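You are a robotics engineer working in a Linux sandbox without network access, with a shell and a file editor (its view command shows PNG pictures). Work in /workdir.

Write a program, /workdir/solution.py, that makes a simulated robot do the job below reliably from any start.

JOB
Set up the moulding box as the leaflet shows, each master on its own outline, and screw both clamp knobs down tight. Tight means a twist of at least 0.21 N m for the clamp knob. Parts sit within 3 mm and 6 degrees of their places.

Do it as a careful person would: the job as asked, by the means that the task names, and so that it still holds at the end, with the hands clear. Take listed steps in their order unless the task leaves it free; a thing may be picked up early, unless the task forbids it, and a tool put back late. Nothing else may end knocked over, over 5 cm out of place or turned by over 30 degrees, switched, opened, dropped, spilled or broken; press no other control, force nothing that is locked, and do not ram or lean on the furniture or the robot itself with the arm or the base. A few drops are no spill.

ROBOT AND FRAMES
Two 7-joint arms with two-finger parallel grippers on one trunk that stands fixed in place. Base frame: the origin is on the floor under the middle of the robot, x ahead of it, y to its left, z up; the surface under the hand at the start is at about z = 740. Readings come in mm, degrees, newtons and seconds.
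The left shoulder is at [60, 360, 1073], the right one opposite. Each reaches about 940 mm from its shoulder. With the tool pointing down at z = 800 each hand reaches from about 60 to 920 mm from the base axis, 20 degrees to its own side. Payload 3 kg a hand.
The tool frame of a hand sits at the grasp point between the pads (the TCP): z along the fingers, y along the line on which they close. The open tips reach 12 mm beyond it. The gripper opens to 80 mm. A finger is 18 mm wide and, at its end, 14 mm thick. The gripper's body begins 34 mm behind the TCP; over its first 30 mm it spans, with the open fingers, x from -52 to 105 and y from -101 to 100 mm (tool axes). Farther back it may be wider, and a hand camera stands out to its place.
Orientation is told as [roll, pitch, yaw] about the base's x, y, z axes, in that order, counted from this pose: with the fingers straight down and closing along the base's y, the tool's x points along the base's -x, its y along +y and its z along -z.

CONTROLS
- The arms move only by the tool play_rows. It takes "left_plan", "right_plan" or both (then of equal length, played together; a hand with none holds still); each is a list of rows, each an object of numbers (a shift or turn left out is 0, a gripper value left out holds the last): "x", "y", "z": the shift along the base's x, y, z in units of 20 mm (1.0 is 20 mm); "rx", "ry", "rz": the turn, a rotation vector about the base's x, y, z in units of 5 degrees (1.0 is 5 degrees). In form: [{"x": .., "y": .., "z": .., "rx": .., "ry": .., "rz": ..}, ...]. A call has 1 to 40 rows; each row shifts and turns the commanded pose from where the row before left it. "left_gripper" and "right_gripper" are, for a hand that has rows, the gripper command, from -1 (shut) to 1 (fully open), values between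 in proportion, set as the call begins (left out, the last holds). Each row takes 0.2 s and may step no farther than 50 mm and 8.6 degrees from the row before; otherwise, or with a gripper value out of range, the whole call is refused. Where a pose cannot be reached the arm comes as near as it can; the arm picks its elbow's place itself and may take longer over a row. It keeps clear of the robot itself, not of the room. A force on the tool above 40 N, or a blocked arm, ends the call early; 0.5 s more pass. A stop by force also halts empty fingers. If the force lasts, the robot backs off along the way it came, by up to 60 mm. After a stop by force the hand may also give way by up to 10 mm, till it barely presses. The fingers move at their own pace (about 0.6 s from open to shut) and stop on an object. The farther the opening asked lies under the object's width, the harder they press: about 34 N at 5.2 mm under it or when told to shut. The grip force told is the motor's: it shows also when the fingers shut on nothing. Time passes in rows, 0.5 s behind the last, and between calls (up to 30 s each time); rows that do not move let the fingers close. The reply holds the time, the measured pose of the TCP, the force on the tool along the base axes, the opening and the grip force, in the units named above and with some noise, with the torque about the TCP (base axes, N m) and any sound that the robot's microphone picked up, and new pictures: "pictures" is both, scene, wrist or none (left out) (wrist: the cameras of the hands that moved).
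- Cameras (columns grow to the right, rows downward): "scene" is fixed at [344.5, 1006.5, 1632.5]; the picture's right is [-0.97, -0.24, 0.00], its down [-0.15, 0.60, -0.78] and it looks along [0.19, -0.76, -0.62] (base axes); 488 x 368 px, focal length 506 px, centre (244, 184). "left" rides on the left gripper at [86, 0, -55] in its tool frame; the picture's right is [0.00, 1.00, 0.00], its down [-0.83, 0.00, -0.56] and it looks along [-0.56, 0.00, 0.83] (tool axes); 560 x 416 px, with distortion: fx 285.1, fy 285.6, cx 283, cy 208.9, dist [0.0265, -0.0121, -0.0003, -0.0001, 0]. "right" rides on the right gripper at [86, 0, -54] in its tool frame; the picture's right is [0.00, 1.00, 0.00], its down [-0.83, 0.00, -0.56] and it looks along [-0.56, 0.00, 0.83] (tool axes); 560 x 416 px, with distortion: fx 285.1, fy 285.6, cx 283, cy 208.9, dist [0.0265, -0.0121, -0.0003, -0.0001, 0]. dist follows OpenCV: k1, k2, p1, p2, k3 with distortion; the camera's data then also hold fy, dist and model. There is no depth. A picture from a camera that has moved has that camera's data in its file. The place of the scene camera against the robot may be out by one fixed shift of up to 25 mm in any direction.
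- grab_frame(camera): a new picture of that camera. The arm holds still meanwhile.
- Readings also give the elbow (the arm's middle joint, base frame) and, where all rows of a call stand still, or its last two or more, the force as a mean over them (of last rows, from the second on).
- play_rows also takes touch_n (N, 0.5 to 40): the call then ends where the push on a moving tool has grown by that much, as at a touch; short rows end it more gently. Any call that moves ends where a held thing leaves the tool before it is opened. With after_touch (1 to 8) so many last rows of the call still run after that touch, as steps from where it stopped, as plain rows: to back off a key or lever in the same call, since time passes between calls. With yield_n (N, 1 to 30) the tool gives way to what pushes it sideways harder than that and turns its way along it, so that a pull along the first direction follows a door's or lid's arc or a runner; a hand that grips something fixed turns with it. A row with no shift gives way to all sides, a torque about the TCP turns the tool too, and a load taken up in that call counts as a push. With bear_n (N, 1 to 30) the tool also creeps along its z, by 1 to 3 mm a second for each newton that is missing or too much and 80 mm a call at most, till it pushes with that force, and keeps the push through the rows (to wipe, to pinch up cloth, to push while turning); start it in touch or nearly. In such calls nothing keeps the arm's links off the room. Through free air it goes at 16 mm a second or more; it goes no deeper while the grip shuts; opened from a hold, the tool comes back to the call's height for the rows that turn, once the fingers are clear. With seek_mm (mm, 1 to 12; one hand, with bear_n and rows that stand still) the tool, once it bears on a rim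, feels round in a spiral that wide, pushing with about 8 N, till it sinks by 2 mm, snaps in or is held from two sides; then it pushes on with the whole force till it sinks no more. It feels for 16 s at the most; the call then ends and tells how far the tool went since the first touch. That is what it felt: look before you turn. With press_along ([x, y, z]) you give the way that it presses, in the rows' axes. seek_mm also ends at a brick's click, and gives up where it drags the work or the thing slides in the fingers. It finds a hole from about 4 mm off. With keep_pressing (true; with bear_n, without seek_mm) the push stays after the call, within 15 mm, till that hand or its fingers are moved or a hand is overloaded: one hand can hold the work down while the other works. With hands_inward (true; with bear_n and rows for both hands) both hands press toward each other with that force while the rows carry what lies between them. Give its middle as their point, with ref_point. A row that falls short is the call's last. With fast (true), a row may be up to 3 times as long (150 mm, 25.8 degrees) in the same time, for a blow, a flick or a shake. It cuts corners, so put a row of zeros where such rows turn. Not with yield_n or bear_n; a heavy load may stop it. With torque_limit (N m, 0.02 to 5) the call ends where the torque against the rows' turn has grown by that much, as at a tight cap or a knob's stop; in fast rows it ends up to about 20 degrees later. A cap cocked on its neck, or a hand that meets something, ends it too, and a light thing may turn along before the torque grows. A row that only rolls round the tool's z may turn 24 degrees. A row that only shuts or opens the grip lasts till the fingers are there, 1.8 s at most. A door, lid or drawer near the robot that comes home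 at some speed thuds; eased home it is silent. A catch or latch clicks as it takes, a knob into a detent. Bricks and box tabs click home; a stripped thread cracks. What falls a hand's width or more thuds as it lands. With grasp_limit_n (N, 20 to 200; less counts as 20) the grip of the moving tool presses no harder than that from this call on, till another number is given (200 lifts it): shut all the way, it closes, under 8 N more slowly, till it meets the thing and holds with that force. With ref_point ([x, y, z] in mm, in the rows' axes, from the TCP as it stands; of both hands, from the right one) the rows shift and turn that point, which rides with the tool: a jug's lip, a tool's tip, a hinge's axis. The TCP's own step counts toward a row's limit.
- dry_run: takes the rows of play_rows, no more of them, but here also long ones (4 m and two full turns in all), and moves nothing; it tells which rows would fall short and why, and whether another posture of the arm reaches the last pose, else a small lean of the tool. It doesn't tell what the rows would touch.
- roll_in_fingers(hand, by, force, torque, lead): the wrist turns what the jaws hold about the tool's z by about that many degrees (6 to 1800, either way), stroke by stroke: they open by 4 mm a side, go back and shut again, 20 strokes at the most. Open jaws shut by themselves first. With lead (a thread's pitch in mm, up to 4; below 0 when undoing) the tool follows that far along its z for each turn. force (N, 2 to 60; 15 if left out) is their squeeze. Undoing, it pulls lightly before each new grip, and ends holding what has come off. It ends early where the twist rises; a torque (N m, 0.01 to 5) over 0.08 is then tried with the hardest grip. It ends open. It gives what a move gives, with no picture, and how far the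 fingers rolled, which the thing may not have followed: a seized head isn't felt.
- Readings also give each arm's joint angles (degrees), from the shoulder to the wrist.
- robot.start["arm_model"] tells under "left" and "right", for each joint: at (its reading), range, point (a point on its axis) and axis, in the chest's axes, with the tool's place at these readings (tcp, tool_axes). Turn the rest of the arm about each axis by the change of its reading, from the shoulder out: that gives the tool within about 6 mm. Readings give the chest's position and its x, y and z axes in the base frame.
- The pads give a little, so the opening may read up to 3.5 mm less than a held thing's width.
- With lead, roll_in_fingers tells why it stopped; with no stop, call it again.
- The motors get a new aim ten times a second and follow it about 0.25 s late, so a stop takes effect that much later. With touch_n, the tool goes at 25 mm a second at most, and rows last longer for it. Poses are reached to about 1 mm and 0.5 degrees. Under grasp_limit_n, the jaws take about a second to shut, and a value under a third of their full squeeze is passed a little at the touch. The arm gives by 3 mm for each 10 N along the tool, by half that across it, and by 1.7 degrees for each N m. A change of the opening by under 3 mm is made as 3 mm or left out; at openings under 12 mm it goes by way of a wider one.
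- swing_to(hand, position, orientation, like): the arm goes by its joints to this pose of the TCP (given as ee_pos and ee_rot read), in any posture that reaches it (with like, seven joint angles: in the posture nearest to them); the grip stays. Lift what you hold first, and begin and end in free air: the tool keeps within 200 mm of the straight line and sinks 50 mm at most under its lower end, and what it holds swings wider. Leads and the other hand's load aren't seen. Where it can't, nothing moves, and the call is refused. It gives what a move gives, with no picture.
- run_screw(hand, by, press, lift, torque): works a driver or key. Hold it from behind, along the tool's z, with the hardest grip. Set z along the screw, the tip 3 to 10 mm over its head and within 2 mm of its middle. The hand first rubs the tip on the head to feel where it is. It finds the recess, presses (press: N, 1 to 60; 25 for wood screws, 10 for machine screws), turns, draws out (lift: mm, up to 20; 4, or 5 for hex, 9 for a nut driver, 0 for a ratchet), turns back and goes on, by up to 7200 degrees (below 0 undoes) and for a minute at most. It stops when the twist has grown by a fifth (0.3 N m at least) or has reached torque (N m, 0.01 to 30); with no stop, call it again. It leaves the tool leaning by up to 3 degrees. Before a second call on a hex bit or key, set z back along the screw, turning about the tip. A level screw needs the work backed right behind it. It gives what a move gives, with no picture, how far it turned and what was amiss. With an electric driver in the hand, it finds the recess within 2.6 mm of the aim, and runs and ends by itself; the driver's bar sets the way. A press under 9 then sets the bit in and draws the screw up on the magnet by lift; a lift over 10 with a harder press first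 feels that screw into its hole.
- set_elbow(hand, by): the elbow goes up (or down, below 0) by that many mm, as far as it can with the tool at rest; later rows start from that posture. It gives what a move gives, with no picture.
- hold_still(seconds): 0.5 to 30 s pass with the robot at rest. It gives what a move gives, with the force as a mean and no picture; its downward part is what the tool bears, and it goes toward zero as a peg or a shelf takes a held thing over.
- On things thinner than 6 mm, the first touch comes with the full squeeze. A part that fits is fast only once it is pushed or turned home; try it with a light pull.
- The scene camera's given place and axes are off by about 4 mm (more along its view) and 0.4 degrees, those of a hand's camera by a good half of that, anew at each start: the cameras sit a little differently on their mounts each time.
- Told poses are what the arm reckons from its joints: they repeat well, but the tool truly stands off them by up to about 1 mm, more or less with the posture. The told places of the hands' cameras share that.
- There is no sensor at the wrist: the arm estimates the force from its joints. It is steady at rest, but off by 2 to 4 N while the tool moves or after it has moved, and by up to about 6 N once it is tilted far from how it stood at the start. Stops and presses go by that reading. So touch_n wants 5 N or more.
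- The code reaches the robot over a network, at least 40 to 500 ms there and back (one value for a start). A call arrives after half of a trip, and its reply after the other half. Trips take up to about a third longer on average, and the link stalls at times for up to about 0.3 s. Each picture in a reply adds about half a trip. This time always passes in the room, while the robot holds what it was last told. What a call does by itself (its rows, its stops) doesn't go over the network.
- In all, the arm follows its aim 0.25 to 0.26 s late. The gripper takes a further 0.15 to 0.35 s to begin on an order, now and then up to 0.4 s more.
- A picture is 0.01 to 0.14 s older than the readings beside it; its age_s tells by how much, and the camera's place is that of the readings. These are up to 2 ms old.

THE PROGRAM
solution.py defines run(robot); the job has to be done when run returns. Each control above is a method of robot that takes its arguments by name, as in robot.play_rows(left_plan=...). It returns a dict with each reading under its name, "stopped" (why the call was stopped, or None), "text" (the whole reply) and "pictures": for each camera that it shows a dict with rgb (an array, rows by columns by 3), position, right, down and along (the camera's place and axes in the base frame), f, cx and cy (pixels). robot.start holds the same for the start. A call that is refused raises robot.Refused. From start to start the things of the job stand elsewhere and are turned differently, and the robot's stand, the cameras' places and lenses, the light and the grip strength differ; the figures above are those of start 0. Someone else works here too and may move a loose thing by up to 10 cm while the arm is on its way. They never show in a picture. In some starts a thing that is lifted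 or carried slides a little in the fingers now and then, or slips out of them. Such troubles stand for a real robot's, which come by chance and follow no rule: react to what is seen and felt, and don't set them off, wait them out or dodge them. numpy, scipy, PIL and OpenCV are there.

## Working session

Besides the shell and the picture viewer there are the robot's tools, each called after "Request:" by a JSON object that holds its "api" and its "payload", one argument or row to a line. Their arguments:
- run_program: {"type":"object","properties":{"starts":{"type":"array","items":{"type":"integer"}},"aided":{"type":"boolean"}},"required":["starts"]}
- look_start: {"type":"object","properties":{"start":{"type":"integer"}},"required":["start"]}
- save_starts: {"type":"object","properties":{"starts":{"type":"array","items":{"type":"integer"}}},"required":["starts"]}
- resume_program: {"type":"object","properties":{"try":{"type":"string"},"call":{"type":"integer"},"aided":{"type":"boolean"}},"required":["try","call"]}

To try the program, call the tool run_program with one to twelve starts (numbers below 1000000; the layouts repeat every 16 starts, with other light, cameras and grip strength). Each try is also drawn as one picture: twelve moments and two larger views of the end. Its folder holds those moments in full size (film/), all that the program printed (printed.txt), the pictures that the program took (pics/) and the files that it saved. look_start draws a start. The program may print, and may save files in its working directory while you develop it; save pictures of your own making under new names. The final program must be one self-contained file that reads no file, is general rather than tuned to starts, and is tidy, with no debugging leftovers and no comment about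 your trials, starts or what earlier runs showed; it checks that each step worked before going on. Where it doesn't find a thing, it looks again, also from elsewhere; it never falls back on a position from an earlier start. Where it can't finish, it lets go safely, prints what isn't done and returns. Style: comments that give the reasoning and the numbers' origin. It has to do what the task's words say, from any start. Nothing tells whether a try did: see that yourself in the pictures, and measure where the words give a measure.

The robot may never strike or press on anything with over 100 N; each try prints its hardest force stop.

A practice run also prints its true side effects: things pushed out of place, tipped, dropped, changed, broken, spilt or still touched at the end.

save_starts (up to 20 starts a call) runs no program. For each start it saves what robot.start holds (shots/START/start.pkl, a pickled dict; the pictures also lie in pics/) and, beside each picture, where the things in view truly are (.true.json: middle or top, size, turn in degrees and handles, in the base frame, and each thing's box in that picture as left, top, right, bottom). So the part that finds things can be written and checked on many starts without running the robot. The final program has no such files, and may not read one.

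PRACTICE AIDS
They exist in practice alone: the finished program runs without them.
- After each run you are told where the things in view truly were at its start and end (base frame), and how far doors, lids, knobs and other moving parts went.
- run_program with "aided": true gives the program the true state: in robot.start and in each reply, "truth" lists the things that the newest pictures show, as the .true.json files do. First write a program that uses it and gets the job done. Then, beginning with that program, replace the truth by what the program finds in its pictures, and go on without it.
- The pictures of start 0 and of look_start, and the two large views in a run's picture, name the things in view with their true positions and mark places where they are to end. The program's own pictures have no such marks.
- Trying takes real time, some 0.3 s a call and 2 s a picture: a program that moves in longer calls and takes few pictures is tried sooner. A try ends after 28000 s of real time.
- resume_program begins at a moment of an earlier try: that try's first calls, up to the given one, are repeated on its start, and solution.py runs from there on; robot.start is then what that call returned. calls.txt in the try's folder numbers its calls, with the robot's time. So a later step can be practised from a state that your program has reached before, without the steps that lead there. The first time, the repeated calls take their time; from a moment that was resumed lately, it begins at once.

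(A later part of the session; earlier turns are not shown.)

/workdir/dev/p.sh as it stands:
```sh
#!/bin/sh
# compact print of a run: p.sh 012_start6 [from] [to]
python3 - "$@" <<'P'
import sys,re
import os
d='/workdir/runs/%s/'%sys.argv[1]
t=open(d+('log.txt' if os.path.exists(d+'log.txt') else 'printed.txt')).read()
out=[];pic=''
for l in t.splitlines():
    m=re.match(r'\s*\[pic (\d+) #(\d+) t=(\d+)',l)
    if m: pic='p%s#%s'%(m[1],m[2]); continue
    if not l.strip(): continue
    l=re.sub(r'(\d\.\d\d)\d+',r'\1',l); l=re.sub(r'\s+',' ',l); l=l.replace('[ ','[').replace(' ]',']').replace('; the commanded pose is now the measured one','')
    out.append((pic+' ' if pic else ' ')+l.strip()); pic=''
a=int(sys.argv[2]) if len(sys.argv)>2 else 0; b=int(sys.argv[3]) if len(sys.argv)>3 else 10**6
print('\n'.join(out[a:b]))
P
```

Request:
{"api": "run_program", "payload": {
  "starts": [272,273,274,275,276,277,278,279,280,281,285,286],
  "aided": true
}}

```text
start 272: the program ran to its end; ended at 1113 s after 487 calls; force stops 0; side effects: none; picture: runs/020_start272/film.png
truly, at the start (base frame, mm): moulding board middle [611.0, 3.0, 782.0], turned -99.0 degrees; frog master middle [647.0, -378.0, 749.0], turned -129.0 degrees; heart master middle [888.0, -273.0, 749.0], turned 2.0 degrees; butterfly master middle [518.0, -272.0, 749.0], turned -138.0 degrees; long wall middle [798.0, 220.0, 762.0], turned -95.0 degrees; end wall middle [655.0, 270.0, 762.0], turned -88.0 degrees; clamp strap middle [478.0, 99.0, 745.0], turned -102.0 degrees; long wall middle [724.0, 320.0, 762.0], turned -94.0 degrees; end wall middle [517.0, 281.0, 762.0], turned -110.0 degrees; clamp strap middle [717.0, -219.0, 745.0], turned -159.0 degrees; clamp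 knob middle [794.0, -170.0, 748.0], turned 156.0 degrees; clamp knob middle [928.0, -202.0, 748.0], turned 2.0 degrees; leaflet middle [966.0, 80.0, 873.0], turned -97.0 degrees; case lid middle [698.0, -660.0, 770.0], turned -90.0 degrees; chubby brush middle [556.0, -690.0, 746.0], turned -92.0 degrees; chubby brush middle [508.0, -690.0, 746.0], turned -87.0 degrees
truly, at the end (base frame, mm): moulding board middle [610.0, 1.0, 782.0], turned -99.0 degrees; frog master middle [565.0, -268.0, 749.0], turned -121.0 degrees; heart master middle [608.0, 2.0, 768.0], turned -99.0 degrees; butterfly master middle [600.0, -52.0, 768.0], turned -100.0 degrees; long wall middle [798.0, 220.0, 762.0], turned -95.0 degrees; end wall middle [655.0, 270.0, 762.0], turned -88.0 degrees; clamp strap middle [478.0, 99.0, 745.0], turned -102.0 degrees; long wall middle [724.0, 320.0, 762.0], turned -94.0 degrees; end wall middle [517.0, 281.0, 762.0], turned -110.0 degrees; clamp strap middle [717.0, -219.0, 745.0], turned -159.0 degrees; clamp knob middle [794.0, -170.0, 748.0], turned 156.0 degrees; clamp knob middle [928.0, -202.0, 748.0], turned 2.0 degrees; chubby brush middle [508.0, -690.0, 746.0], turned -87.0 degrees; chubby brush middle [556.0, -690.0, 746.0], turned -92.0 degrees; paint pack middle [588.0, 730.0, 748.0], turned -85.0 degrees; case lid middle [698.0, -660.0, 770.0], turned -90.0 degrees
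undone 9 troubles 12

start 273: the program ran to its end; ended at 413 s after 210 calls; force stops 0; side effects: none; picture: runs/020_start273/film.png
truly, at the start (base frame, mm): moulding board middle [653.0, 40.0, 782.0], turned -93.0 degrees; frog master middle [669.0, -237.0, 749.0], turned -36.0 degrees; heart master middle [512.0, -212.0, 749.0], turned -4.0 degrees; butterfly master middle [830.0, -203.0, 749.0], turned 126.0 degrees; long wall middle [625.0, 382.0, 762.0], turned -76.0 degrees; end wall middle [488.0, 381.0, 762.0], turned -69.0 degrees; clamp strap middle [501.0, 128.0, 745.0], turned 110.0 degrees; long wall middle [723.0, 343.0, 762.0], turned -88.0 degrees; end wall middle [571.0, 361.0, 762.0], turned -91.0 degrees; clamp strap middle [523.0, 261.0, 745.0], turned 101.0 degrees; clamp knob middle [490.0, -40.0, 748.0], turned -152.0 degrees; clamp knob middle [508.0, -290.0, 748.0], turned -102.0 degrees
truly, at the end (base frame, mm): moulding board middle [653.0, 40.0, 782.0], turned -93.0 degrees; frog master middle [657.0, 94.0, 768.0], turned -95.0 degrees; heart master middle [650.0, 40.0, 768.0], turned -94.0 degrees; butterfly master middle [934.0, -210.0, 755.0], turned 137.0 degrees; long wall middle [625.0, 382.0, 762.0], turned -76.0 degrees; end wall middle [488.0, 381.0, 762.0], turned -69.0 degrees; clamp strap middle [501.0, 128.0, 745.0], turned 110.0 degrees; long wall middle [723.0, 343.0, 762.0], turned -88.0 degrees; end wall middle [571.0, 361.0, 762.0], turned -91.0 degrees; clamp strap middle [523.0, 261.0, 745.0], turned 101.0 degrees; clamp knob middle [508.0, -290.0, 748.0], turned -102.0 degrees; chubby brush middle [458.0, -640.0, 746.0], turned -87.0 degrees; chubby brush middle [506.0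, -640.0, 746.0], turned -92.0 degrees; paint pack middle [538.0, 780.0, 748.0], turned -85.0 degrees; case lid middle [648.0, -610.0, 770.0], turned -90.0 degrees; glitter pack middle [648.0, 790.0, 748.0], turned -94.0 degrees
undone 9 troubles 5

start 274: the program ran to its end; ended at 1133 s after 394 calls; force stops 0; side effects: none; picture: runs/020_start274/film.png
truly, at the start (base frame, mm): moulding board middle [698.0, 80.0, 782.0], turned -90.0 degrees; frog master middle [597.0, -130.0, 749.0], turned 74.0 degrees; heart master middle [809.0, 87.0, 749.0], turned 179.0 degrees; butterfly master middle [542.0, 47.0, 749.0], turned -38.0 degrees; long wall middle [652.0, 409.0, 762.0], turned -93.0 degrees; end wall middle [479.0, 377.0, 762.0], turned -90.0 degrees; clamp strap middle [505.0, 172.0, 745.0], turned -144.0 degrees; long wall middle [708.0, 423.0, 762.0], turned -92.0 degrees; end wall middle [581.0, 282.0, 762.0], turned -110.0 degrees; clamp strap middle [549.0, -303.0, 745.0], turned -115.0 degrees; clamp knob middle [544.0, -45.0, 748.0], turned 28.0 degrees; clamp knob middle [822.0, -105.0, 748.0], turned 55.0 degrees; leaflet middle [978.0, 151.0, 873.0], turned -86.0 degrees
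truly, at the end (base frame, mm): moulding board middle [693.0, 78.0, 782.0], turned -90.0 degrees; frog master middle [695.0, 132.0, 768.0], turned -90.0 degrees; heart master middle [691.0, 79.0, 768.0], turned -90.0 degrees; butterfly master middle [693.0, 23.0, 768.0], turned -90.0 degrees; long wall middle [655.0, 78.0, 776.0], turned -90.0 degrees; end wall middle [694.0, -10.0, 776.0], turned 0.0 degrees; clamp strap middle [693.0, 193.0, 803.0], turned 90.0 degrees; long wall middle [733.0, 79.0, 776.0], turned -90.0 degrees; end wall middle [693.0, 166.0, 776.0], turned 0.0 degrees; clamp strap middle [694.0, -38.0, 803.0], turned -90.0 degrees; clamp knob middle [693.0, 196.0, 816.0], turned -52.0 degrees; clamp knob middle [694.0, -40.0, 816.0], turned 127.0 degrees; chubby brush middle [508.0, -640.0, 746.0], turned -87.0 degrees; chubby brush middle [556.0, -640.0, 746.0], turned -92.0 degrees; case lid middle [698.0, -610.0, 770.0], turned -90.0 degrees
undone 0 troubles 2

start 275: the program ran to its end; ended at 1311 s after 457 calls; force stops 0; side effects: none; picture: runs/020_start275/film.png
truly, at the start (base frame, mm): moulding board middle [635.0, 177.0, 782.0], turned -117.0 degrees; frog master middle [624.0, -75.0, 749.0], turned 31.0 degrees; heart master middle [552.0, -135.0, 749.0], turned -178.0 degrees; butterfly master middle [424.0, 262.0, 749.0], turned -147.0 degrees; long wall middle [624.0, 534.0, 762.0], turned -85.0 degrees; end wall middle [481.0, 508.0, 762.0], turned -72.0 degrees; clamp strap middle [445.0, 353.0, 745.0], turned 63.0 degrees; long wall middle [689.0, 533.0, 762.0], turned -91.0 degrees; end wall middle [576.0, 516.0, 762.0], turned -80.0 degrees; clamp strap middle [459.0, -131.0, 745.0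], turned -88.0 degrees; clamp knob middle [771.0, -140.0, 748.0], turned -151.0 degrees; clamp knob middle [521.0, -69.0, 748.0], turned -81.0 degrees
truly, at the end (base frame, mm): moulding board middle [631.0, 172.0, 782.0], turned -117.0 degrees; frog master middle [657.0, 220.0, 768.0], turned -117.0 degrees; heart master middle [629.0, 174.0, 768.0], turned -117.0 degrees; butterfly master middle [605.0, 125.0, 768.0], turned -117.0 degrees; long wall middle [666.0, 155.0, 776.0], turned -117.0 degrees; end wall middle [592.0, 94.0, 776.0], turned -27.0 degrees; clamp strap middle [684.0, 275.0, 803.0], turned 63.0 degrees; long wall middle [597.0, 191.0, 776.0], turned -117.0 degrees; end wall middle [671.0, 251.0, 776.0], turned -27.0 degrees; clamp strap middle [578.0, 69.0, 803.0], turned -117.0 degrees; clamp knob middle [577.0, 67.0, 816.0], turned -130.0 degrees; clamp knob middle [685.0, 277.0, 816.0], turned -145.0 degrees; chubby brush middle [458.0, -540.0, 746.0], turned -87.0 degrees; chubby brush middle [506.0, -540.0, 746.0], turned -92.0 degrees; case lid middle [648.0, -510.0, 770.0], turned -90.0 degrees
undone 0 troubles 5

start 276: the program ran to its end; ended at 1216 s after 416 calls; force stops 0; side effects: none; picture: runs/020_start276/film.png
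truly, at the start (base frame, mm): moulding board middle [722.0, 141.0, 782.0], turned -86.0 degrees; frog master middle [627.0, -197.0, 749.0], turned 49.0 degrees; heart master middle [752.0, -157.0, 749.0], turned -128.0 degrees; butterfly master middle [793.0, -260.0, 749.0], turned 34.0 degrees; long wall middle [689.0, 432.0, 762.0], turned -91.0 degrees; end wall middle [540.0, 456.0, 762.0], turned -102.0 degrees; clamp strap middle [514.0, 84.0, 745.0], turned 145.0 degrees; long wall middle [798.0, 467.0, 762.0], turned -111.0 degrees; end wall middle [586.0, 435.0, 762.0], turned -95.0 degrees; clamp strap middle [576.0, 274.0, 745.0], turned 159.0 degrees; clamp knob middle [804.0, -92.0, 748.0], turned 8.0 degrees; clamp knob middle [541.0, -48.0, 748.0], turned 152.0 degrees
truly, at the end (base frame, mm): moulding board middle [722.0, 141.0, 782.0], turned -86.0 degrees; frog master middle [719.0, 196.0, 768.0], turned -86.0 degrees; heart master middle [719.0, 141.0, 768.0], turned -86.0 degrees; butterfly master middle [724.0, 88.0, 768.0], turned -86.0 degrees; long wall middle [683.0, 139.0, 776.0], turned -86.0 degrees; end wall middle [728.0, 54.0, 776.0], turned 4.0 degrees; clamp strap middle [730.0, 26.0, 803.0], turned -86.0 degrees; long wall middle [760.0, 145.0, 776.0], turned -86.0 degrees; end wall middle [715.0, 230.0, 776.0], turned 4.0 degrees; clamp strap middle [714.0, 257.0, 803.0], turned 95.0 degrees; clamp knob middle [730.0, 24.0, 816.0], turned 17.0 degrees; clamp knob middle [713.0, 259.0, 816.0], turned 132.0 degrees; chubby brush middle [508.0, -590.0, 746.0], turned -87.0 degrees; chubby brush middle [556.0, -590.0, 746.0], turned -92.0 degrees; case lid middle [698.0, -560.0, 770.0], turned -90.0 degrees; paint pack middle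 [588.0, 830.0, 748.0], turned -85.0 degrees
undone 0 troubles 2

start 277: the program ran to its end; ended at 1245 s after 424 calls; force stops 0; side effects: none; picture: runs/020_start277/film.png
truly, at the start (base frame, mm): moulding board middle [737.0, 46.0, 782.0], turned 88.0 degrees; frog master middle [566.0, -296.0, 749.0], turned 23.0 degrees; heart master middle [551.0, -210.0, 749.0], turned -34.0 degrees; butterfly master middle [847.0, -202.0, 749.0], turned 113.0 degrees; long wall middle [690.0, 428.0, 762.0], turned -78.0 degrees; end wall middle [556.0, 387.0, 762.0], turned -115.0 degrees; clamp strap middle [590.0, -124.0, 745.0], turned 46.0 degrees; long wall middle [799.0, 407.0, 762.0], turned -127.0 degrees; end wall middle [636.0, 350.0, 762.0], turned -89.0 degrees; clamp strap middle [578.0, -24.0, 745.0], turned 151.0 degrees; clamp knob middle [549.0, 75.0, 748.0], turned -165.0 degrees; clamp knob middle [650.0, -309.0, 748.0], turned -64.0 degrees
truly, at the end (base frame, mm): moulding board middle [735.0, 43.0, 782.0], turned 88.0 degrees; frog master middle [732.0, -11.0, 768.0], turned 88.0 degrees; heart master middle [738.0, 43.0, 768.0], turned 87.0 degrees; butterfly master middle [739.0, 98.0, 768.0], turned 87.0 degrees; long wall middle [775.0, 42.0, 776.0], turned -92.0 degrees; end wall middle [732.0, -44.0, 776.0], turned 178.0 degrees; clamp strap middle [740.0, 159.0, 803.0], turned 88.0 degrees; long wall middle [697.0, 45.0, 776.0], turned 88.0 degrees; end wall middle [739.0, 132.0, 776.0], turned -2.0 degrees; clamp strap middle [731.0, -72.0, 803.0], turned -93.0 degrees; clamp knob middle [740.0, 161.0, 816.0], turned 69.0 degrees; clamp knob middle [730.0, -75.0, 816.0], turned -28.0 degrees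; chubby brush middle [508.0, -640.0, 746.0], turned -87.0 degrees; chubby brush middle [556.0, -640.0, 746.0], turned -92.0 degrees; case lid middle [698.0, -610.0, 770.0], turned -90.0 degrees
undone 0 troubles 3

start 278: the program ran to its end; ended at 1290 s after 449 calls; force stops 0; side effects: none; picture: runs/020_start278/film.png
truly, at the start (base frame, mm): moulding board middle [688.0, 110.0, 782.0], turned -86.0 degrees; frog master middle [515.0, -279.0, 749.0], turned 169.0 degrees; heart master middle [468.0, -100.0, 749.0], turned 78.0 degrees; butterfly master middle [650.0, -123.0, 749.0], turned -66.0 degrees; long wall middle [645.0, 428.0, 762.0], turned -79.0 degrees; end wall middle [469.0, 357.0, 762.0], turned -73.0 degrees; clamp strap middle [561.0, -143.0, 745.0], turned 17.0 degrees; long wall middle [744.0, 450.0, 762.0], turned -89.0 degrees; end wall middle [587.0, 359.0, 762.0], turned -104.0 degrees; clamp strap middle [529.0, 41.0, 745.0], turned 144.0 degrees; clamp knob middle [726.0, -192.0, 748.0], turned 56.0 degrees; clamp knob middle [630.0, -251.0, 748.0], turned 168.0 degrees; leaflet middle [893.0, 132.0, 873.0], turned -88.0 degrees; case lid middle [648.0, -560.0, 770.0], turned -90.0 degrees
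truly, at the end (base frame, mm): moulding board middle [685.0, 109.0, 782.0], turned -87.0 degrees; frog master middle [684.0, 164.0, 768.0], turned -86.0 degrees; heart master middle [682.0, 109.0, 768.0], turned -87.0 degrees; butterfly master middle [686.0, 55.0, 768.0], turned -88.0 degrees; long wall middle [646.0, 107.0, 776.0], turned -87.0 degrees; end wall middle [689.0, 21.0, 776.0], turned 3.0 degrees; clamp strap middle [690.0, -6.0, 803.0], turned -87.0 degrees; long wall middle [724.0, 111.0, 776.0], turned -87.0 degrees; end wall middle [681.0, 197.0, 776.0], turned 3.0 degrees; clamp strap middle [679.0, 225.0, 803.0], turned 92.0 degrees; clamp knob middle [679.0, 227.0, 816.0], turned 72.0 degrees; clamp knob middle [690.0, -9.0, 816.0], turned -173.0 degrees; chubby brush middle [458.0, -590.0, 746.0], turned -87.0 degrees; chubby brush middle [506.0, -590.0, 746.0], turned -92.0 degrees; case lid middle [648.0, -560.0, 770.0], turned -90.0 degrees; paint pack middle [538.0, 830.0, 748.0], turned -85.0 degrees
undone 0 troubles 2

start 279: the program ran to its end; ended at 1135 s after 371 calls; force stops 0; side effects: none; picture: runs/020_start279/film.png
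truly, at the start (base frame, mm): moulding board middle [659.0, 49.0, 782.0], turned -93.0 degrees; frog master middle [511.0, -187.0, 749.0], turned 48.0 degrees; heart master middle [595.0, -202.0, 749.0], turned 104.0 degrees; butterfly master middle [717.0, -340.0, 749.0], turned 36.0 degrees; long wall middle [696.0, 365.0, 762.0], turned -95.0 degrees; end wall middle [519.0, 210.0, 762.0], turned -81.0 degrees; clamp strap middle [563.0, 440.0, 745.0], turned 30.0 degrees; long wall middle [792.0, 318.0, 762.0], turned -85.0 degrees; end wall middle [631.0, 322.0, 762.0], turned -95.0 degrees; clamp strap middle [723.0, -245.0, 745.0], turned 44.0 degrees; clamp knob middle [518.0, -328.0, 748.0], turned 94.0 degrees; clamp knob middle [778.0, -27.0, 748.0], turned 177.0 degrees
truly, at the end (base frame, mm): moulding board middle [657.0, 49.0, 782.0], turned -93.0 degrees; frog master middle [661.0, 103.0, 768.0], turned -94.0 degrees; heart master middle [654.0, 49.0, 768.0], turned -94.0 degrees; butterfly master middle [653.0, -5.0, 768.0], turned -93.0 degrees; long wall middle [618.0, 51.0, 776.0], turned -93.0 degrees; end wall middle [662.0, 137.0, 776.0], turned -3.0 degrees; clamp strap middle [651.0, -66.0, 803.0], turned -93.0 degrees; long wall middle [696.0, 48.0, 776.0], turned -93.0 degrees; end wall middle [653.0, -39.0, 776.0], turned -3.0 degrees; clamp strap middle [663.0, 166.0, 803.0], turned 87.0 degrees; clamp knob middle [664.0, 167.0, 816.0], turned 7.0 degrees; clamp knob middle [650.0, -68.0, 816.0], turned 65.0 degrees; chubby brush middle [508.0, -690.0, 746.0], turned -87.0 degrees; chubby brush middle [556.0, -690.0, 746.0], turned -92.0 degrees; paint pack middle [588.0, 730.0, 748.0], turned -85.0 degrees; case lid middle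 [698.0, -660.0, 770.0], turned -90.0 degrees
truly, parts that move: pink kit box right front ear turns from 90 (shut) to 0 (open) degrees: -0 at the start, -0 to -0 on the way, -0 at the end
undone 0 troubles 2

start 280: the program ran to its end; ended at 1660 s after 632 calls; force stops 0; side effects: none; picture: runs/020_start280/film.png
truly, at the start (base frame, mm): moulding board middle [714.0, -28.0, 782.0], turned -94.0 degrees; frog master middle [561.0, -55.0, 749.0], turned 63.0 degrees; heart master middle [712.0, -360.0, 749.0], turned -80.0 degrees; butterfly master middle [742.0, -263.0, 749.0], turned -144.0 degrees; long wall middle [673.0, 303.0, 762.0], turned -101.0 degrees; end wall middle [499.0, 281.0, 762.0], turned -87.0 degrees; clamp strap middle [580.0, 107.0, 745.0], turned -87.0 degrees; long wall middle [792.0, 254.0, 762.0], turned -107.0 degrees; end wall middle [602.0, 313.0, 762.0], turned -94.0 degrees; clamp strap middle [556.0, 175.0, 745.0], turned -1.0 degrees; clamp knob middle [571.0, -264.0, 748.0], turned -12.0 degrees; clamp knob middle [629.0, -259.0, 748.0], turned -133.0 degrees
truly, at the end (base frame, mm): moulding board middle [714.0, -29.0, 782.0], turned -94.0 degrees; frog master middle [718.0, 24.0, 768.0], turned -94.0 degrees; heart master middle [711.0, -28.0, 768.0], turned -94.0 degrees; butterfly master middle [708.0, -83.0, 768.0], turned -94.0 degrees; long wall middle [675.0, -26.0, 776.0], turned -94.0 degrees; end wall middle [709.0, -117.0, 776.0], turned 177.0 degrees; clamp strap middle [707.0, -145.0, 803.0], turned -94.0 degrees; long wall middle [753.0, -31.0, 776.0], turned -94.0 degrees; end wall middle [720.0, 59.0, 776.0], turned -4.0 degrees; clamp strap middle [722.0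, 86.0, 803.0], turned 87.0 degrees; clamp knob middle [706.0, -147.0, 816.0], turned 67.0 degrees; clamp knob middle [721.0, 89.0, 816.0], turned -171.0 degrees; chubby brush middle [508.0, -740.0, 746.0], turned -87.0 degrees; chubby brush middle [556.0, -740.0, 746.0], turned -92.0 degrees; case lid middle [698.0, -710.0, 770.0], turned -90.0 degrees
truly, parts that move: pink kit box right front ear turns from 90 (shut) to 0 (open) degrees: -0 at the start, -0 to -0 on the way, -0 at the end; pink kit box right side turns from 90 (shut) to 0 (open) degrees: 0 at the start, 0 to 0 on the way, 0 at the end
undone 0 troubles 9

start 281: the program ran to its end; ended at 347 s after 168 calls; force stops 0; side effects: none; picture: runs/020_start281/film.png
truly, at the start (base frame, mm): moulding board middle [671.0, 199.0, 782.0], turned 86.0 degrees; frog master middle [547.0, -42.0, 749.0], turned -155.0 degrees; heart master middle [796.0, 150.0, 749.0], turned -99.0 degrees; butterfly master middle [842.0, -38.0, 749.0], turned 92.0 degrees; long wall middle [677.0, 493.0, 762.0], turned -82.0 degrees; end wall middle [546.0, 501.0, 762.0], turned -115.0 degrees; clamp strap middle [513.0, 599.0, 745.0], turned -144.0 degrees; long wall middle [796.0, 415.0, 762.0], turned -89.0 degrees; end wall middle [610.0, 522.0, 762.0], turned -103.0 degrees; clamp strap middle [525.0, 372.0, 745.0], turned -165.0 degrees; clamp knob middle [533.0, -217.0, 748.0], turned 100.0 degrees; clamp knob middle [656.0, -95.0, 748.0], turned -81.0 degrees
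truly, at the end (base frame, mm): moulding board middle [671.0, 199.0, 782.0], turned 86.0 degrees; frog master middle [666.0, 145.0, 768.0], turned 85.0 degrees; heart master middle [868.0, 243.0, 757.0], turned -27.0 degrees; butterfly master middle [869.0, 16.0, 755.0], turned 134.0 degrees; long wall middle [677.0, 493.0, 762.0], turned -82.0 degrees; end wall middle [546.0, 501.0, 762.0], turned -115.0 degrees; clamp strap middle [513.0, 599.0, 745.0], turned -144.0 degrees; long wall middle [796.0, 415.0, 762.0], turned -89.0 degrees; end wall middle [610.0, 522.0, 762.0], turned -103.0 degrees; clamp strap middle [525.0, 372.0, 745.0], turned -165.0 degrees; clamp knob middle [533.0, -217.0, 748.0], turned 100.0 degrees; clamp knob middle [656.0, -95.0, 748.0], turned -81.0 degrees; chubby brush middle [508.0, -540.0, 746.0], turned -87.0 degrees; chubby brush middle [556.0, -540.0, 746.0], turned -92.0 degrees; case lid middle [698.0, -510.0, 770.0], turned -90.0 degrees; paint pack middle [588.0, 880.0, 748.0], turned -85.0 degrees
undone 10 troubles 4

start 285: the program ran to its end; ended at 1888 s after 648 calls; force stops 0; side effects: none; picture: runs/020_start285/film.png
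truly, at the start (base frame, mm): moulding board middle [593.0, 49.0, 782.0], turned -91.0 degrees; frog master middle [724.0, -161.0, 749.0], turned 85.0 degrees; heart master middle [416.0, 1.0, 749.0], turned 131.0 degrees; butterfly master middle [482.0, 23.0, 749.0], turned -74.0 degrees; long wall middle [720.0, 278.0, 762.0], turned -81.0 degrees; end wall middle [447.0, 340.0, 762.0], turned -91.0 degrees; clamp strap middle [452.0, 203.0, 745.0], turned -91.0 degrees; long wall middle [579.0, 364.0, 762.0], turned -78.0 degrees; end wall middle [500.0, 313.0, 762.0], turned -93.0 degrees; clamp strap middle [614.0, -203.0, 745.0], turned 65.0 degrees; clamp knob middle [441.0, -128.0, 748.0], turned 157.0 degrees; clamp knob middle [546.0, -307.0, 748.0], turned -100.0 degrees; leaflet middle [891.0, -27.0, 873.0], turned -97.0 degrees
truly, at the end (base frame, mm): moulding board middle [589.0, 54.0, 782.0], turned -90.0 degrees; frog master middle [591.0, 108.0, 768.0], turned -90.0 degrees; heart master middle [586.0, 55.0, 768.0], turned -89.0 degrees; butterfly master middle [588.0, 0.0, 768.0], turned -90.0 degrees; long wall middle [628.0, 54.0, 776.0], turned -90.0 degrees; end wall middle [588.0, -33.0, 776.0], turned 0.0 degrees; clamp strap middle [589.0, -61.0, 803.0], turned -90.0 degrees; long wall middle [550.0, 55.0, 776.0], turned -90.0 degrees; end wall middle [590.0, 142.0, 776.0], turned 0.0 degrees; clamp strap middle [590.0, 170.0, 803.0], turned 90.0 degrees; clamp knob middle [590.0, 172.0, 816.0], turned 71.0 degrees; clamp knob middle [589.0, -64.0, 816.0], turned -52.0 degrees; chubby brush middle [408.0, -690.0, 746.0], turned -87.0 degrees; chubby brush middle [456.0, -690.0, 746.0], turned -92.0 degrees; case lid middle [598.0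, -660.0, 770.0], turned -90.0 degrees; pink kit box right side middle [546.0, 871.0, 741.0], turned to 0.0 degrees (shut 90.0, open 0.0)
truly, parts that move: pink kit box right side turns from 90 (shut) to 0 (open) degrees: 0 at the start, 0 to 0 on the way, 0 at the end
undone 0 troubles 9

start 286: the program ran to its end; ended at 1292 s after 435 calls; force stops 1, the hardest at 40 N; side effects: none; picture: runs/020_start286/film.png
truly, at the start (base frame, mm): moulding board middle [606.0, 114.0, 782.0], turned -89.0 degrees; frog master middle [413.0, -130.0, 749.0], turned 37.0 degrees; heart master middle [676.0, -264.0, 749.0], turned 15.0 degrees; butterfly master middle [793.0, -178.0, 749.0], turned -103.0 degrees; long wall middle [622.0, 409.0, 762.0], turned -89.0 degrees; end wall middle [522.0, 407.0, 762.0], turned -83.0 degrees; clamp strap middle [789.0, 75.0, 745.0], turned -100.0 degrees; long wall middle [756.0, 402.0, 762.0], turned -83.0 degrees; end wall middle [575.0, 405.0, 762.0], turned -82.0 degrees; clamp strap middle [459.0, 328.0, 745.0], turned 176.0 degrees; clamp knob middle [572.0, -120.0, 748.0], turned -173.0 degrees; clamp knob middle [525.0, -261.0, 748.0], turned 46.0 degrees
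truly, at the end (base frame, mm): moulding board middle [600.0, 115.0, 782.0], turned -88.0 degrees; frog master middle [600.0, 169.0, 768.0], turned -88.0 degrees; heart master middle [598.0, 114.0, 768.0], turned -88.0 degrees; butterfly master middle [601.0, 61.0, 768.0], turned -89.0 degrees; long wall middle [639.0, 116.0, 776.0], turned -88.0 degrees; end wall middle [603.0, 27.0, 776.0], turned 2.0 degrees; clamp strap middle [604.0, -1.0, 803.0], turned -89.0 degrees; long wall middle [561.0, 114.0, 776.0], turned -88.0 degrees; end wall middle [598.0, 202.0, 776.0], turned 1.0 degrees; clamp strap middle [597.0, 230.0, 803.0], turned 92.0 degrees; clamp knob middle [597.0, 232.0, 816.0], turned 131.0 degrees; clamp knob middle [604.0, -3.0, 816.0], turned 72.0 degrees; chubby brush middle [458.0, -590.0, 746.0], turned -87.0 degrees; chubby brush middle [506.0, -590.0, 746.0], turned -92.0 degrees; case lid middle [648.0, -560.0, 770.0], turned -90.0 degrees
undone 0 troubles 2
```

```bash
cd /workdir && F='firm\|slid \|board \[\|placed\|  *\[\|found 0\|calibrate\|Not done'; for r in 272 273 281; do echo == $r; dev/p.sh 020_start$r | grep -v "firm\|slid \|board \[\|placed\|^ \[\|found 0\|calibrate\|Not done\|^p[0-9#]* \[" | cut -c1-150 | head -70; done
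```

```text
== 272
 leaflet [870. 92.] -96 0.77 [0.78 0.69]
p10#35 take butterfly master right cost 5.7 lean 0 [0.3 0.2 0.] [0. -0. 0.6] [0.87 0.86 364.49]
 width 28.6 for 28.8 31.1 [0.1 0.6 0.4]
 SABOTAGE ('butterfly', 'tumble')
 Trouble: the butterfly master slipped out of the fingers.
p13#52 guess butterfly master [558. -245. 755.] tilt 88 [0.9 0.9 462.93]
 examined butterfly master [558.2 -245. 754.9] tilt 90 -95 [0.82 0.82 740.19] support 0.0
p17#65 take frog master right cost 6.4 lean 0 [1.1 -0.5 0.] [-0. 0. 1.7] [0.81 0.81 337.35]
 width 32.0 for 32.7 30.8 [-0.5 0.3 1.]
 SABOTAGE ('frog', 'tumble')
 Trouble: the frog master slipped out of the fingers.
p20#81 guess frog master [768. -318. 749.] tilt 180 [0.86 0.85 529.32]
 examined frog master [768.5 -317.9 748.8] tilt 180 -13 [0.89 0.89 745.57] support 0.0
p24#95 take heart master right cost 16.1 lean 20 [0.6 0.6 0.] [0. 0. 0.] [0.84 0.84 322.96]
 width 35.6 for 36.3 31.2 [0.5 0.1 0.7]
 Trouble: the right hand did not get where it was sent.
 Trouble: the right hand did not get where it was sent.
 set down heart master [744. -88.1 749.7] low 0.4 tilt 0
p26#118 take heart master right cost 6.7 lean 0 [0.9 0.7 0.] [0. 0. -0.7] [0.9 0.89 390.5]
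 width 36.9 for 37.7 30.6 [-0.1 0.3 -1.2]
 stopped [-0.84 0.28 2.96] high 3.6
 RUB 0 [-2.14 -1.72 -1.04] high -0.4 stopped in row 5 (right hand): it sank and bears again, or is held from two sides
 detour butterfly master 30.0 direct inf
p30#139 take butterfly master right cost 30.0 lean 55 [-0.7 -0.2 0.1] [-0.2 -0.4 -0.6] [0.69 0.68 299.22]
 width 42.1 for 44.1 30.9 [0.6 0.3 1.]
 set down butterfly master [563.8 -267.9 749.] low -2.8 tilt 10
 examined butterfly master [564.4 -265.3 749.2] tilt 0 -30 [0.89 0.88 921.32] support 0.0
p35#164 take butterfly master right cost 6.2 lean 0 [0.1 0.2 0.] [0. 0. 0.] [0.88 0.88 371.28]
 width 28.3 for 28.8 31.3 [0. 0.7 0.6]
 stopped [-0.23 0.74 -0.11] high 0.2
 detour frog master 33.5 direct inf
p39#184 take frog master right cost 33.5 lean 50 [0.9 -0.3 -0.] [0. 0. 0.2] [0.9 0.9 266.09]
 width 34.3 for 35.4 30.9 [0.1 -0.6 0.5]
 set down frog master [565. -298.4 760.7] low -0.0 tilt 94
 examined frog master [561.9 -300.2 757.9] tilt 90 54 [0.86 0.86 661.65] support 0.0
 detour frog master 23.1 direct inf
p44#209 take frog master right cost 23.1 lean 50 [1.7 -1.1 0.1] [-0.4 -0.7 0.3] [0.68 0.68 289.47]
 width 38.5 for 39.3 30.6 [0.3 -0.5 0.1]
 set down frog master [563.9 -267.4 751.3] low -0.6 tilt 10
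 examined frog master [560.8 -266. 748.8] tilt 0 119 [0.9 0.9 882.85] support 0.0
p49#234 take frog master right cost 6.9 lean 0 [0.1 0.3 -0.] [0. -0. -0.2] [0.86 0.86 340.23]
 width 32.0 for 32.7 30.9 [0.1 -0.3 1.]
 stopped [-0.57 -4.48 15.47] high 15.6
 RUB 0 [-0.97 -5.28 7.17] high 7.3 None
 RUB 0 [-3.87 -4.88 4.77] high 4.9 None
 Trouble: the right hand did not get where it was sent.
 set down frog master [564.4 -267.4 749.8] low 0.9 tilt 0
p56#277 take frog master right cost 6.3 lean 0 [1.2 0.3 0.] [0. 0. -1.] [0.85 0.85 348.03]
 width 32.0 for 32.7 31.0 [-0. -0.2 0.5]
 Trouble: the right hand did not get where it was sent.
 set down frog master [564.3 -267.9 749.6] low 0.7 tilt 0
p61#307 take frog master right cost 6.3 lean 0 [1.5 0.8 0.] [0. 0. -1.2] [0.85 0.85 345.03]
 width 32.0 for 32.7 30.7 [0.2 0.4 0.6]
 Trouble: the right hand did not get where it was sent.
 set down frog master [563.9 -268. 749.5] low 0.5 tilt 0
p66#338 take frog master right cost 6.3 lean 0 [1.1 0.7 0.] [0. 0. -0.4] [0.82 0.82 340.96]
 width 32.0 for 32.7 31.1 [-0.5 -0. 1.2]
 Trouble: the right hand did not get where it was sent.
 set down frog master [565.1 -268. 749.8] low 0.9 tilt 0
p71#369 take frog master right cost 6.3 lean 0 [1.1 0.6 0.] [0. 0. -1.6] [0.86 0.86 355.27]
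 width 32.0 for 32.7 31.3 [0.2 -0.2 -0.1]
 Trouble: the right hand did not get where it was sent.
 set down frog master [563.4 -267.5 749.8] low 0.9 tilt 0
p77#403 take frog master right cost 6.8 lean 0 [0.9 0.1 -0.] [-0. 0. 0.1] [0.82 0.82 330.72]
 width 37.7 for 38.5 31.0 [-0.3 -0. 0.3]
 Trouble: the right hand did not get where it was sent.
 set down frog master [564.2 -268.4 748.7] low -0.3 tilt 0
p83#437 take frog master right cost 7.5 lean 0 [0.3 -0.8 -0.] [-0. -0. -1.8] [0.8 0.8 342.19]
 width 38.5 for 39.3 30.2 [-0.7 -0.1 0.9]
 Trouble: the right hand did not get where it was sent.
== 273
 leaflet [803. 61.] -80 0.24 [0.74 0.61]
p10#34 take heart master right cost 6.8 lean 0 [-0. 1.2 0.] [0. 0. 0.3] [0.9 0.9 372.22]
 width 37.5 for 38.5 41.9 [0.1 -0.5 -0.5]
 SABOTAGE ('heart', 'tumble')
 Trouble: the heart master slipped out of the fingers.
p13#50 guess heart master [642. -274. 755.] tilt 90 [0.83 0.79 493.78]
 examined heart master [642.5 -274.3 754.6] tilt 90 178 [0.87 0.83 744.59] support 0.0
p17#61 take frog master right cost 8.5 lean 0 [4.1 2.8 -0.] [-0. -0. -1.6] [0.8 0.8 322.37]
 width 37.5 for 38.5 42.5 [0.5 0.2 1.3]
 stopped [-0.16 0.4 -0.22] high 0.1
p21#78 take butterfly master right cost 10.2 lean 0 [0.8 -0.2 0.] [-0. -0. -1.1] [0.79 0.76 356.81]
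 width 42.0 for 42.7 42.0 [0.1 0.8 -0.5]
 SABOTAGE ('butterfly', 'tumble')
 Trouble: the butterfly master slipped out of the fingers.
p24#93 guess butterfly master [936. -212. 748.] tilt 93 [0.71 0.68 522.34]
 examined butterfly master [934.1 -209.3 754.9] tilt 90 139 [0.75 0.73 697.85] support 0.0
 detour heart master 24.0 direct inf
p31#118 take heart master right cost 24.0 lean 51 [0.2 -0.7 -0.1] [-0.3 -0.2 -0.9] [0.9 0.85 275.04]
 width 36.8 for 38.5 42.3 [-0.2 -0.1 -0.9]
 set down heart master [641.7 -250.4 751.6] low -0.2 tilt 10
 examined heart master [641.8 -247.6 749.3] tilt 0 150 [0.86 0.84 853.89] support 0.0
p36#140 take heart master right cost 6.3 lean 0 [0.5 -0.9 0.] [0. -0. -1.1] [0.91 0.86 419.73]
 width 37.0 for 37.7 42.6 [0.6 0.1 -0.6]
 stopped [0.66 0.24 3.55] high 5.3
 RUB 0 [-1.44 -0.06 -1.65] high 0.1 stopped in row 5 (right hand): it sank and bears again, or is held from two sides
 detour butterfly master inf direct inf
 Trouble: no hand can get at the butterfly master.
p42#163 guess butterfly master [933. -210. 755.] tilt 90 [0.81 0.8 478.81]
 examined butterfly master [934. -209.9 755.] tilt 90 139 [0.8 0.79 687.1] support 0.0
 detour butterfly master inf direct inf
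 Trouble: no hand can get at the butterfly master.
p51#189 guess butterfly master [935. -209. 753.] tilt 90 [0.78 0.77 480.69]
 examined butterfly master [934.1 -210.1 754.9] tilt 90 137 [0.78 0.76 696.05] support 0.0
 detour butterfly master inf direct inf
 Trouble: no hand can get at the butterfly master.
 real 528 cpu 74
== 281
 leaflet [899. 113.] -95 0.86 [0.81 0.75]
p10#31 take frog master left cost 7.0 lean 0 [0.5 -0.6 0.] [0. 0. -1.1] [0.78 0.76 351.81]
 width 32.1 for 32.7 22.4 [0.8 -0.1 0.1]
 stopped [0.83 0.06 0.78] high 0.0
p14#50 take heart master left cost 8.2 lean 0 [-0.1 0. 0.] [0. -0. 0.6] [0.9 0.89 379.78]
 width 37.8 for 38.5 22.0 [0.5 0.1 1.5]
 SABOTAGE ('heart', 'tumble')
 Trouble: the heart master slipped out of the fingers.
p17#66 guess heart master [868. 243. 757.] tilt 91 [0.81 0.81 516.17]
 examined heart master [867.6 243.2 757.4] tilt 90 -27 [0.87 0.87 687.15] support 0.0
p24#86 take butterfly master right cost 20.0 lean 30 [0.6 0.9 0.] [-0. 0. 1.7] [0.68 0.68 369.57]
 width 43.5 for 44.2 22.3 [-0.1 -0.1 -0.7]
 SABOTAGE ('butterfly', 'tumble')
 Trouble: the butterfly master slipped out of the fingers.
p27#102 guess butterfly master [869. 17. 754.] tilt 93 [0.78 0.77 461.51]
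 examined butterfly master [868.4 15.7 755.] tilt 90 134 [0.85 0.84 675.46] support 0.0
 detour heart master inf direct inf
 detour butterfly master inf direct inf
 Trouble: no hand can get at the heart master.
p36#128 guess heart master [868. 243. 757.] tilt 89 [0.8 0.8 447.68]
 examined heart master [867.4 243.1 757.4] tilt 90 -26 [0.85 0.85 693.36] support 0.0
 detour butterfly master inf direct inf
 detour heart master inf direct inf
 Trouble: no hand can get at the butterfly master.
p45#151 guess butterfly master [869. 16. 754.] tilt 92 [0.81 0.81 458.]
 examined butterfly master [868.4 15.6 754.9] tilt 90 134 [0.84 0.83 671.02] support 0.0
 real 428 cpu 52
```

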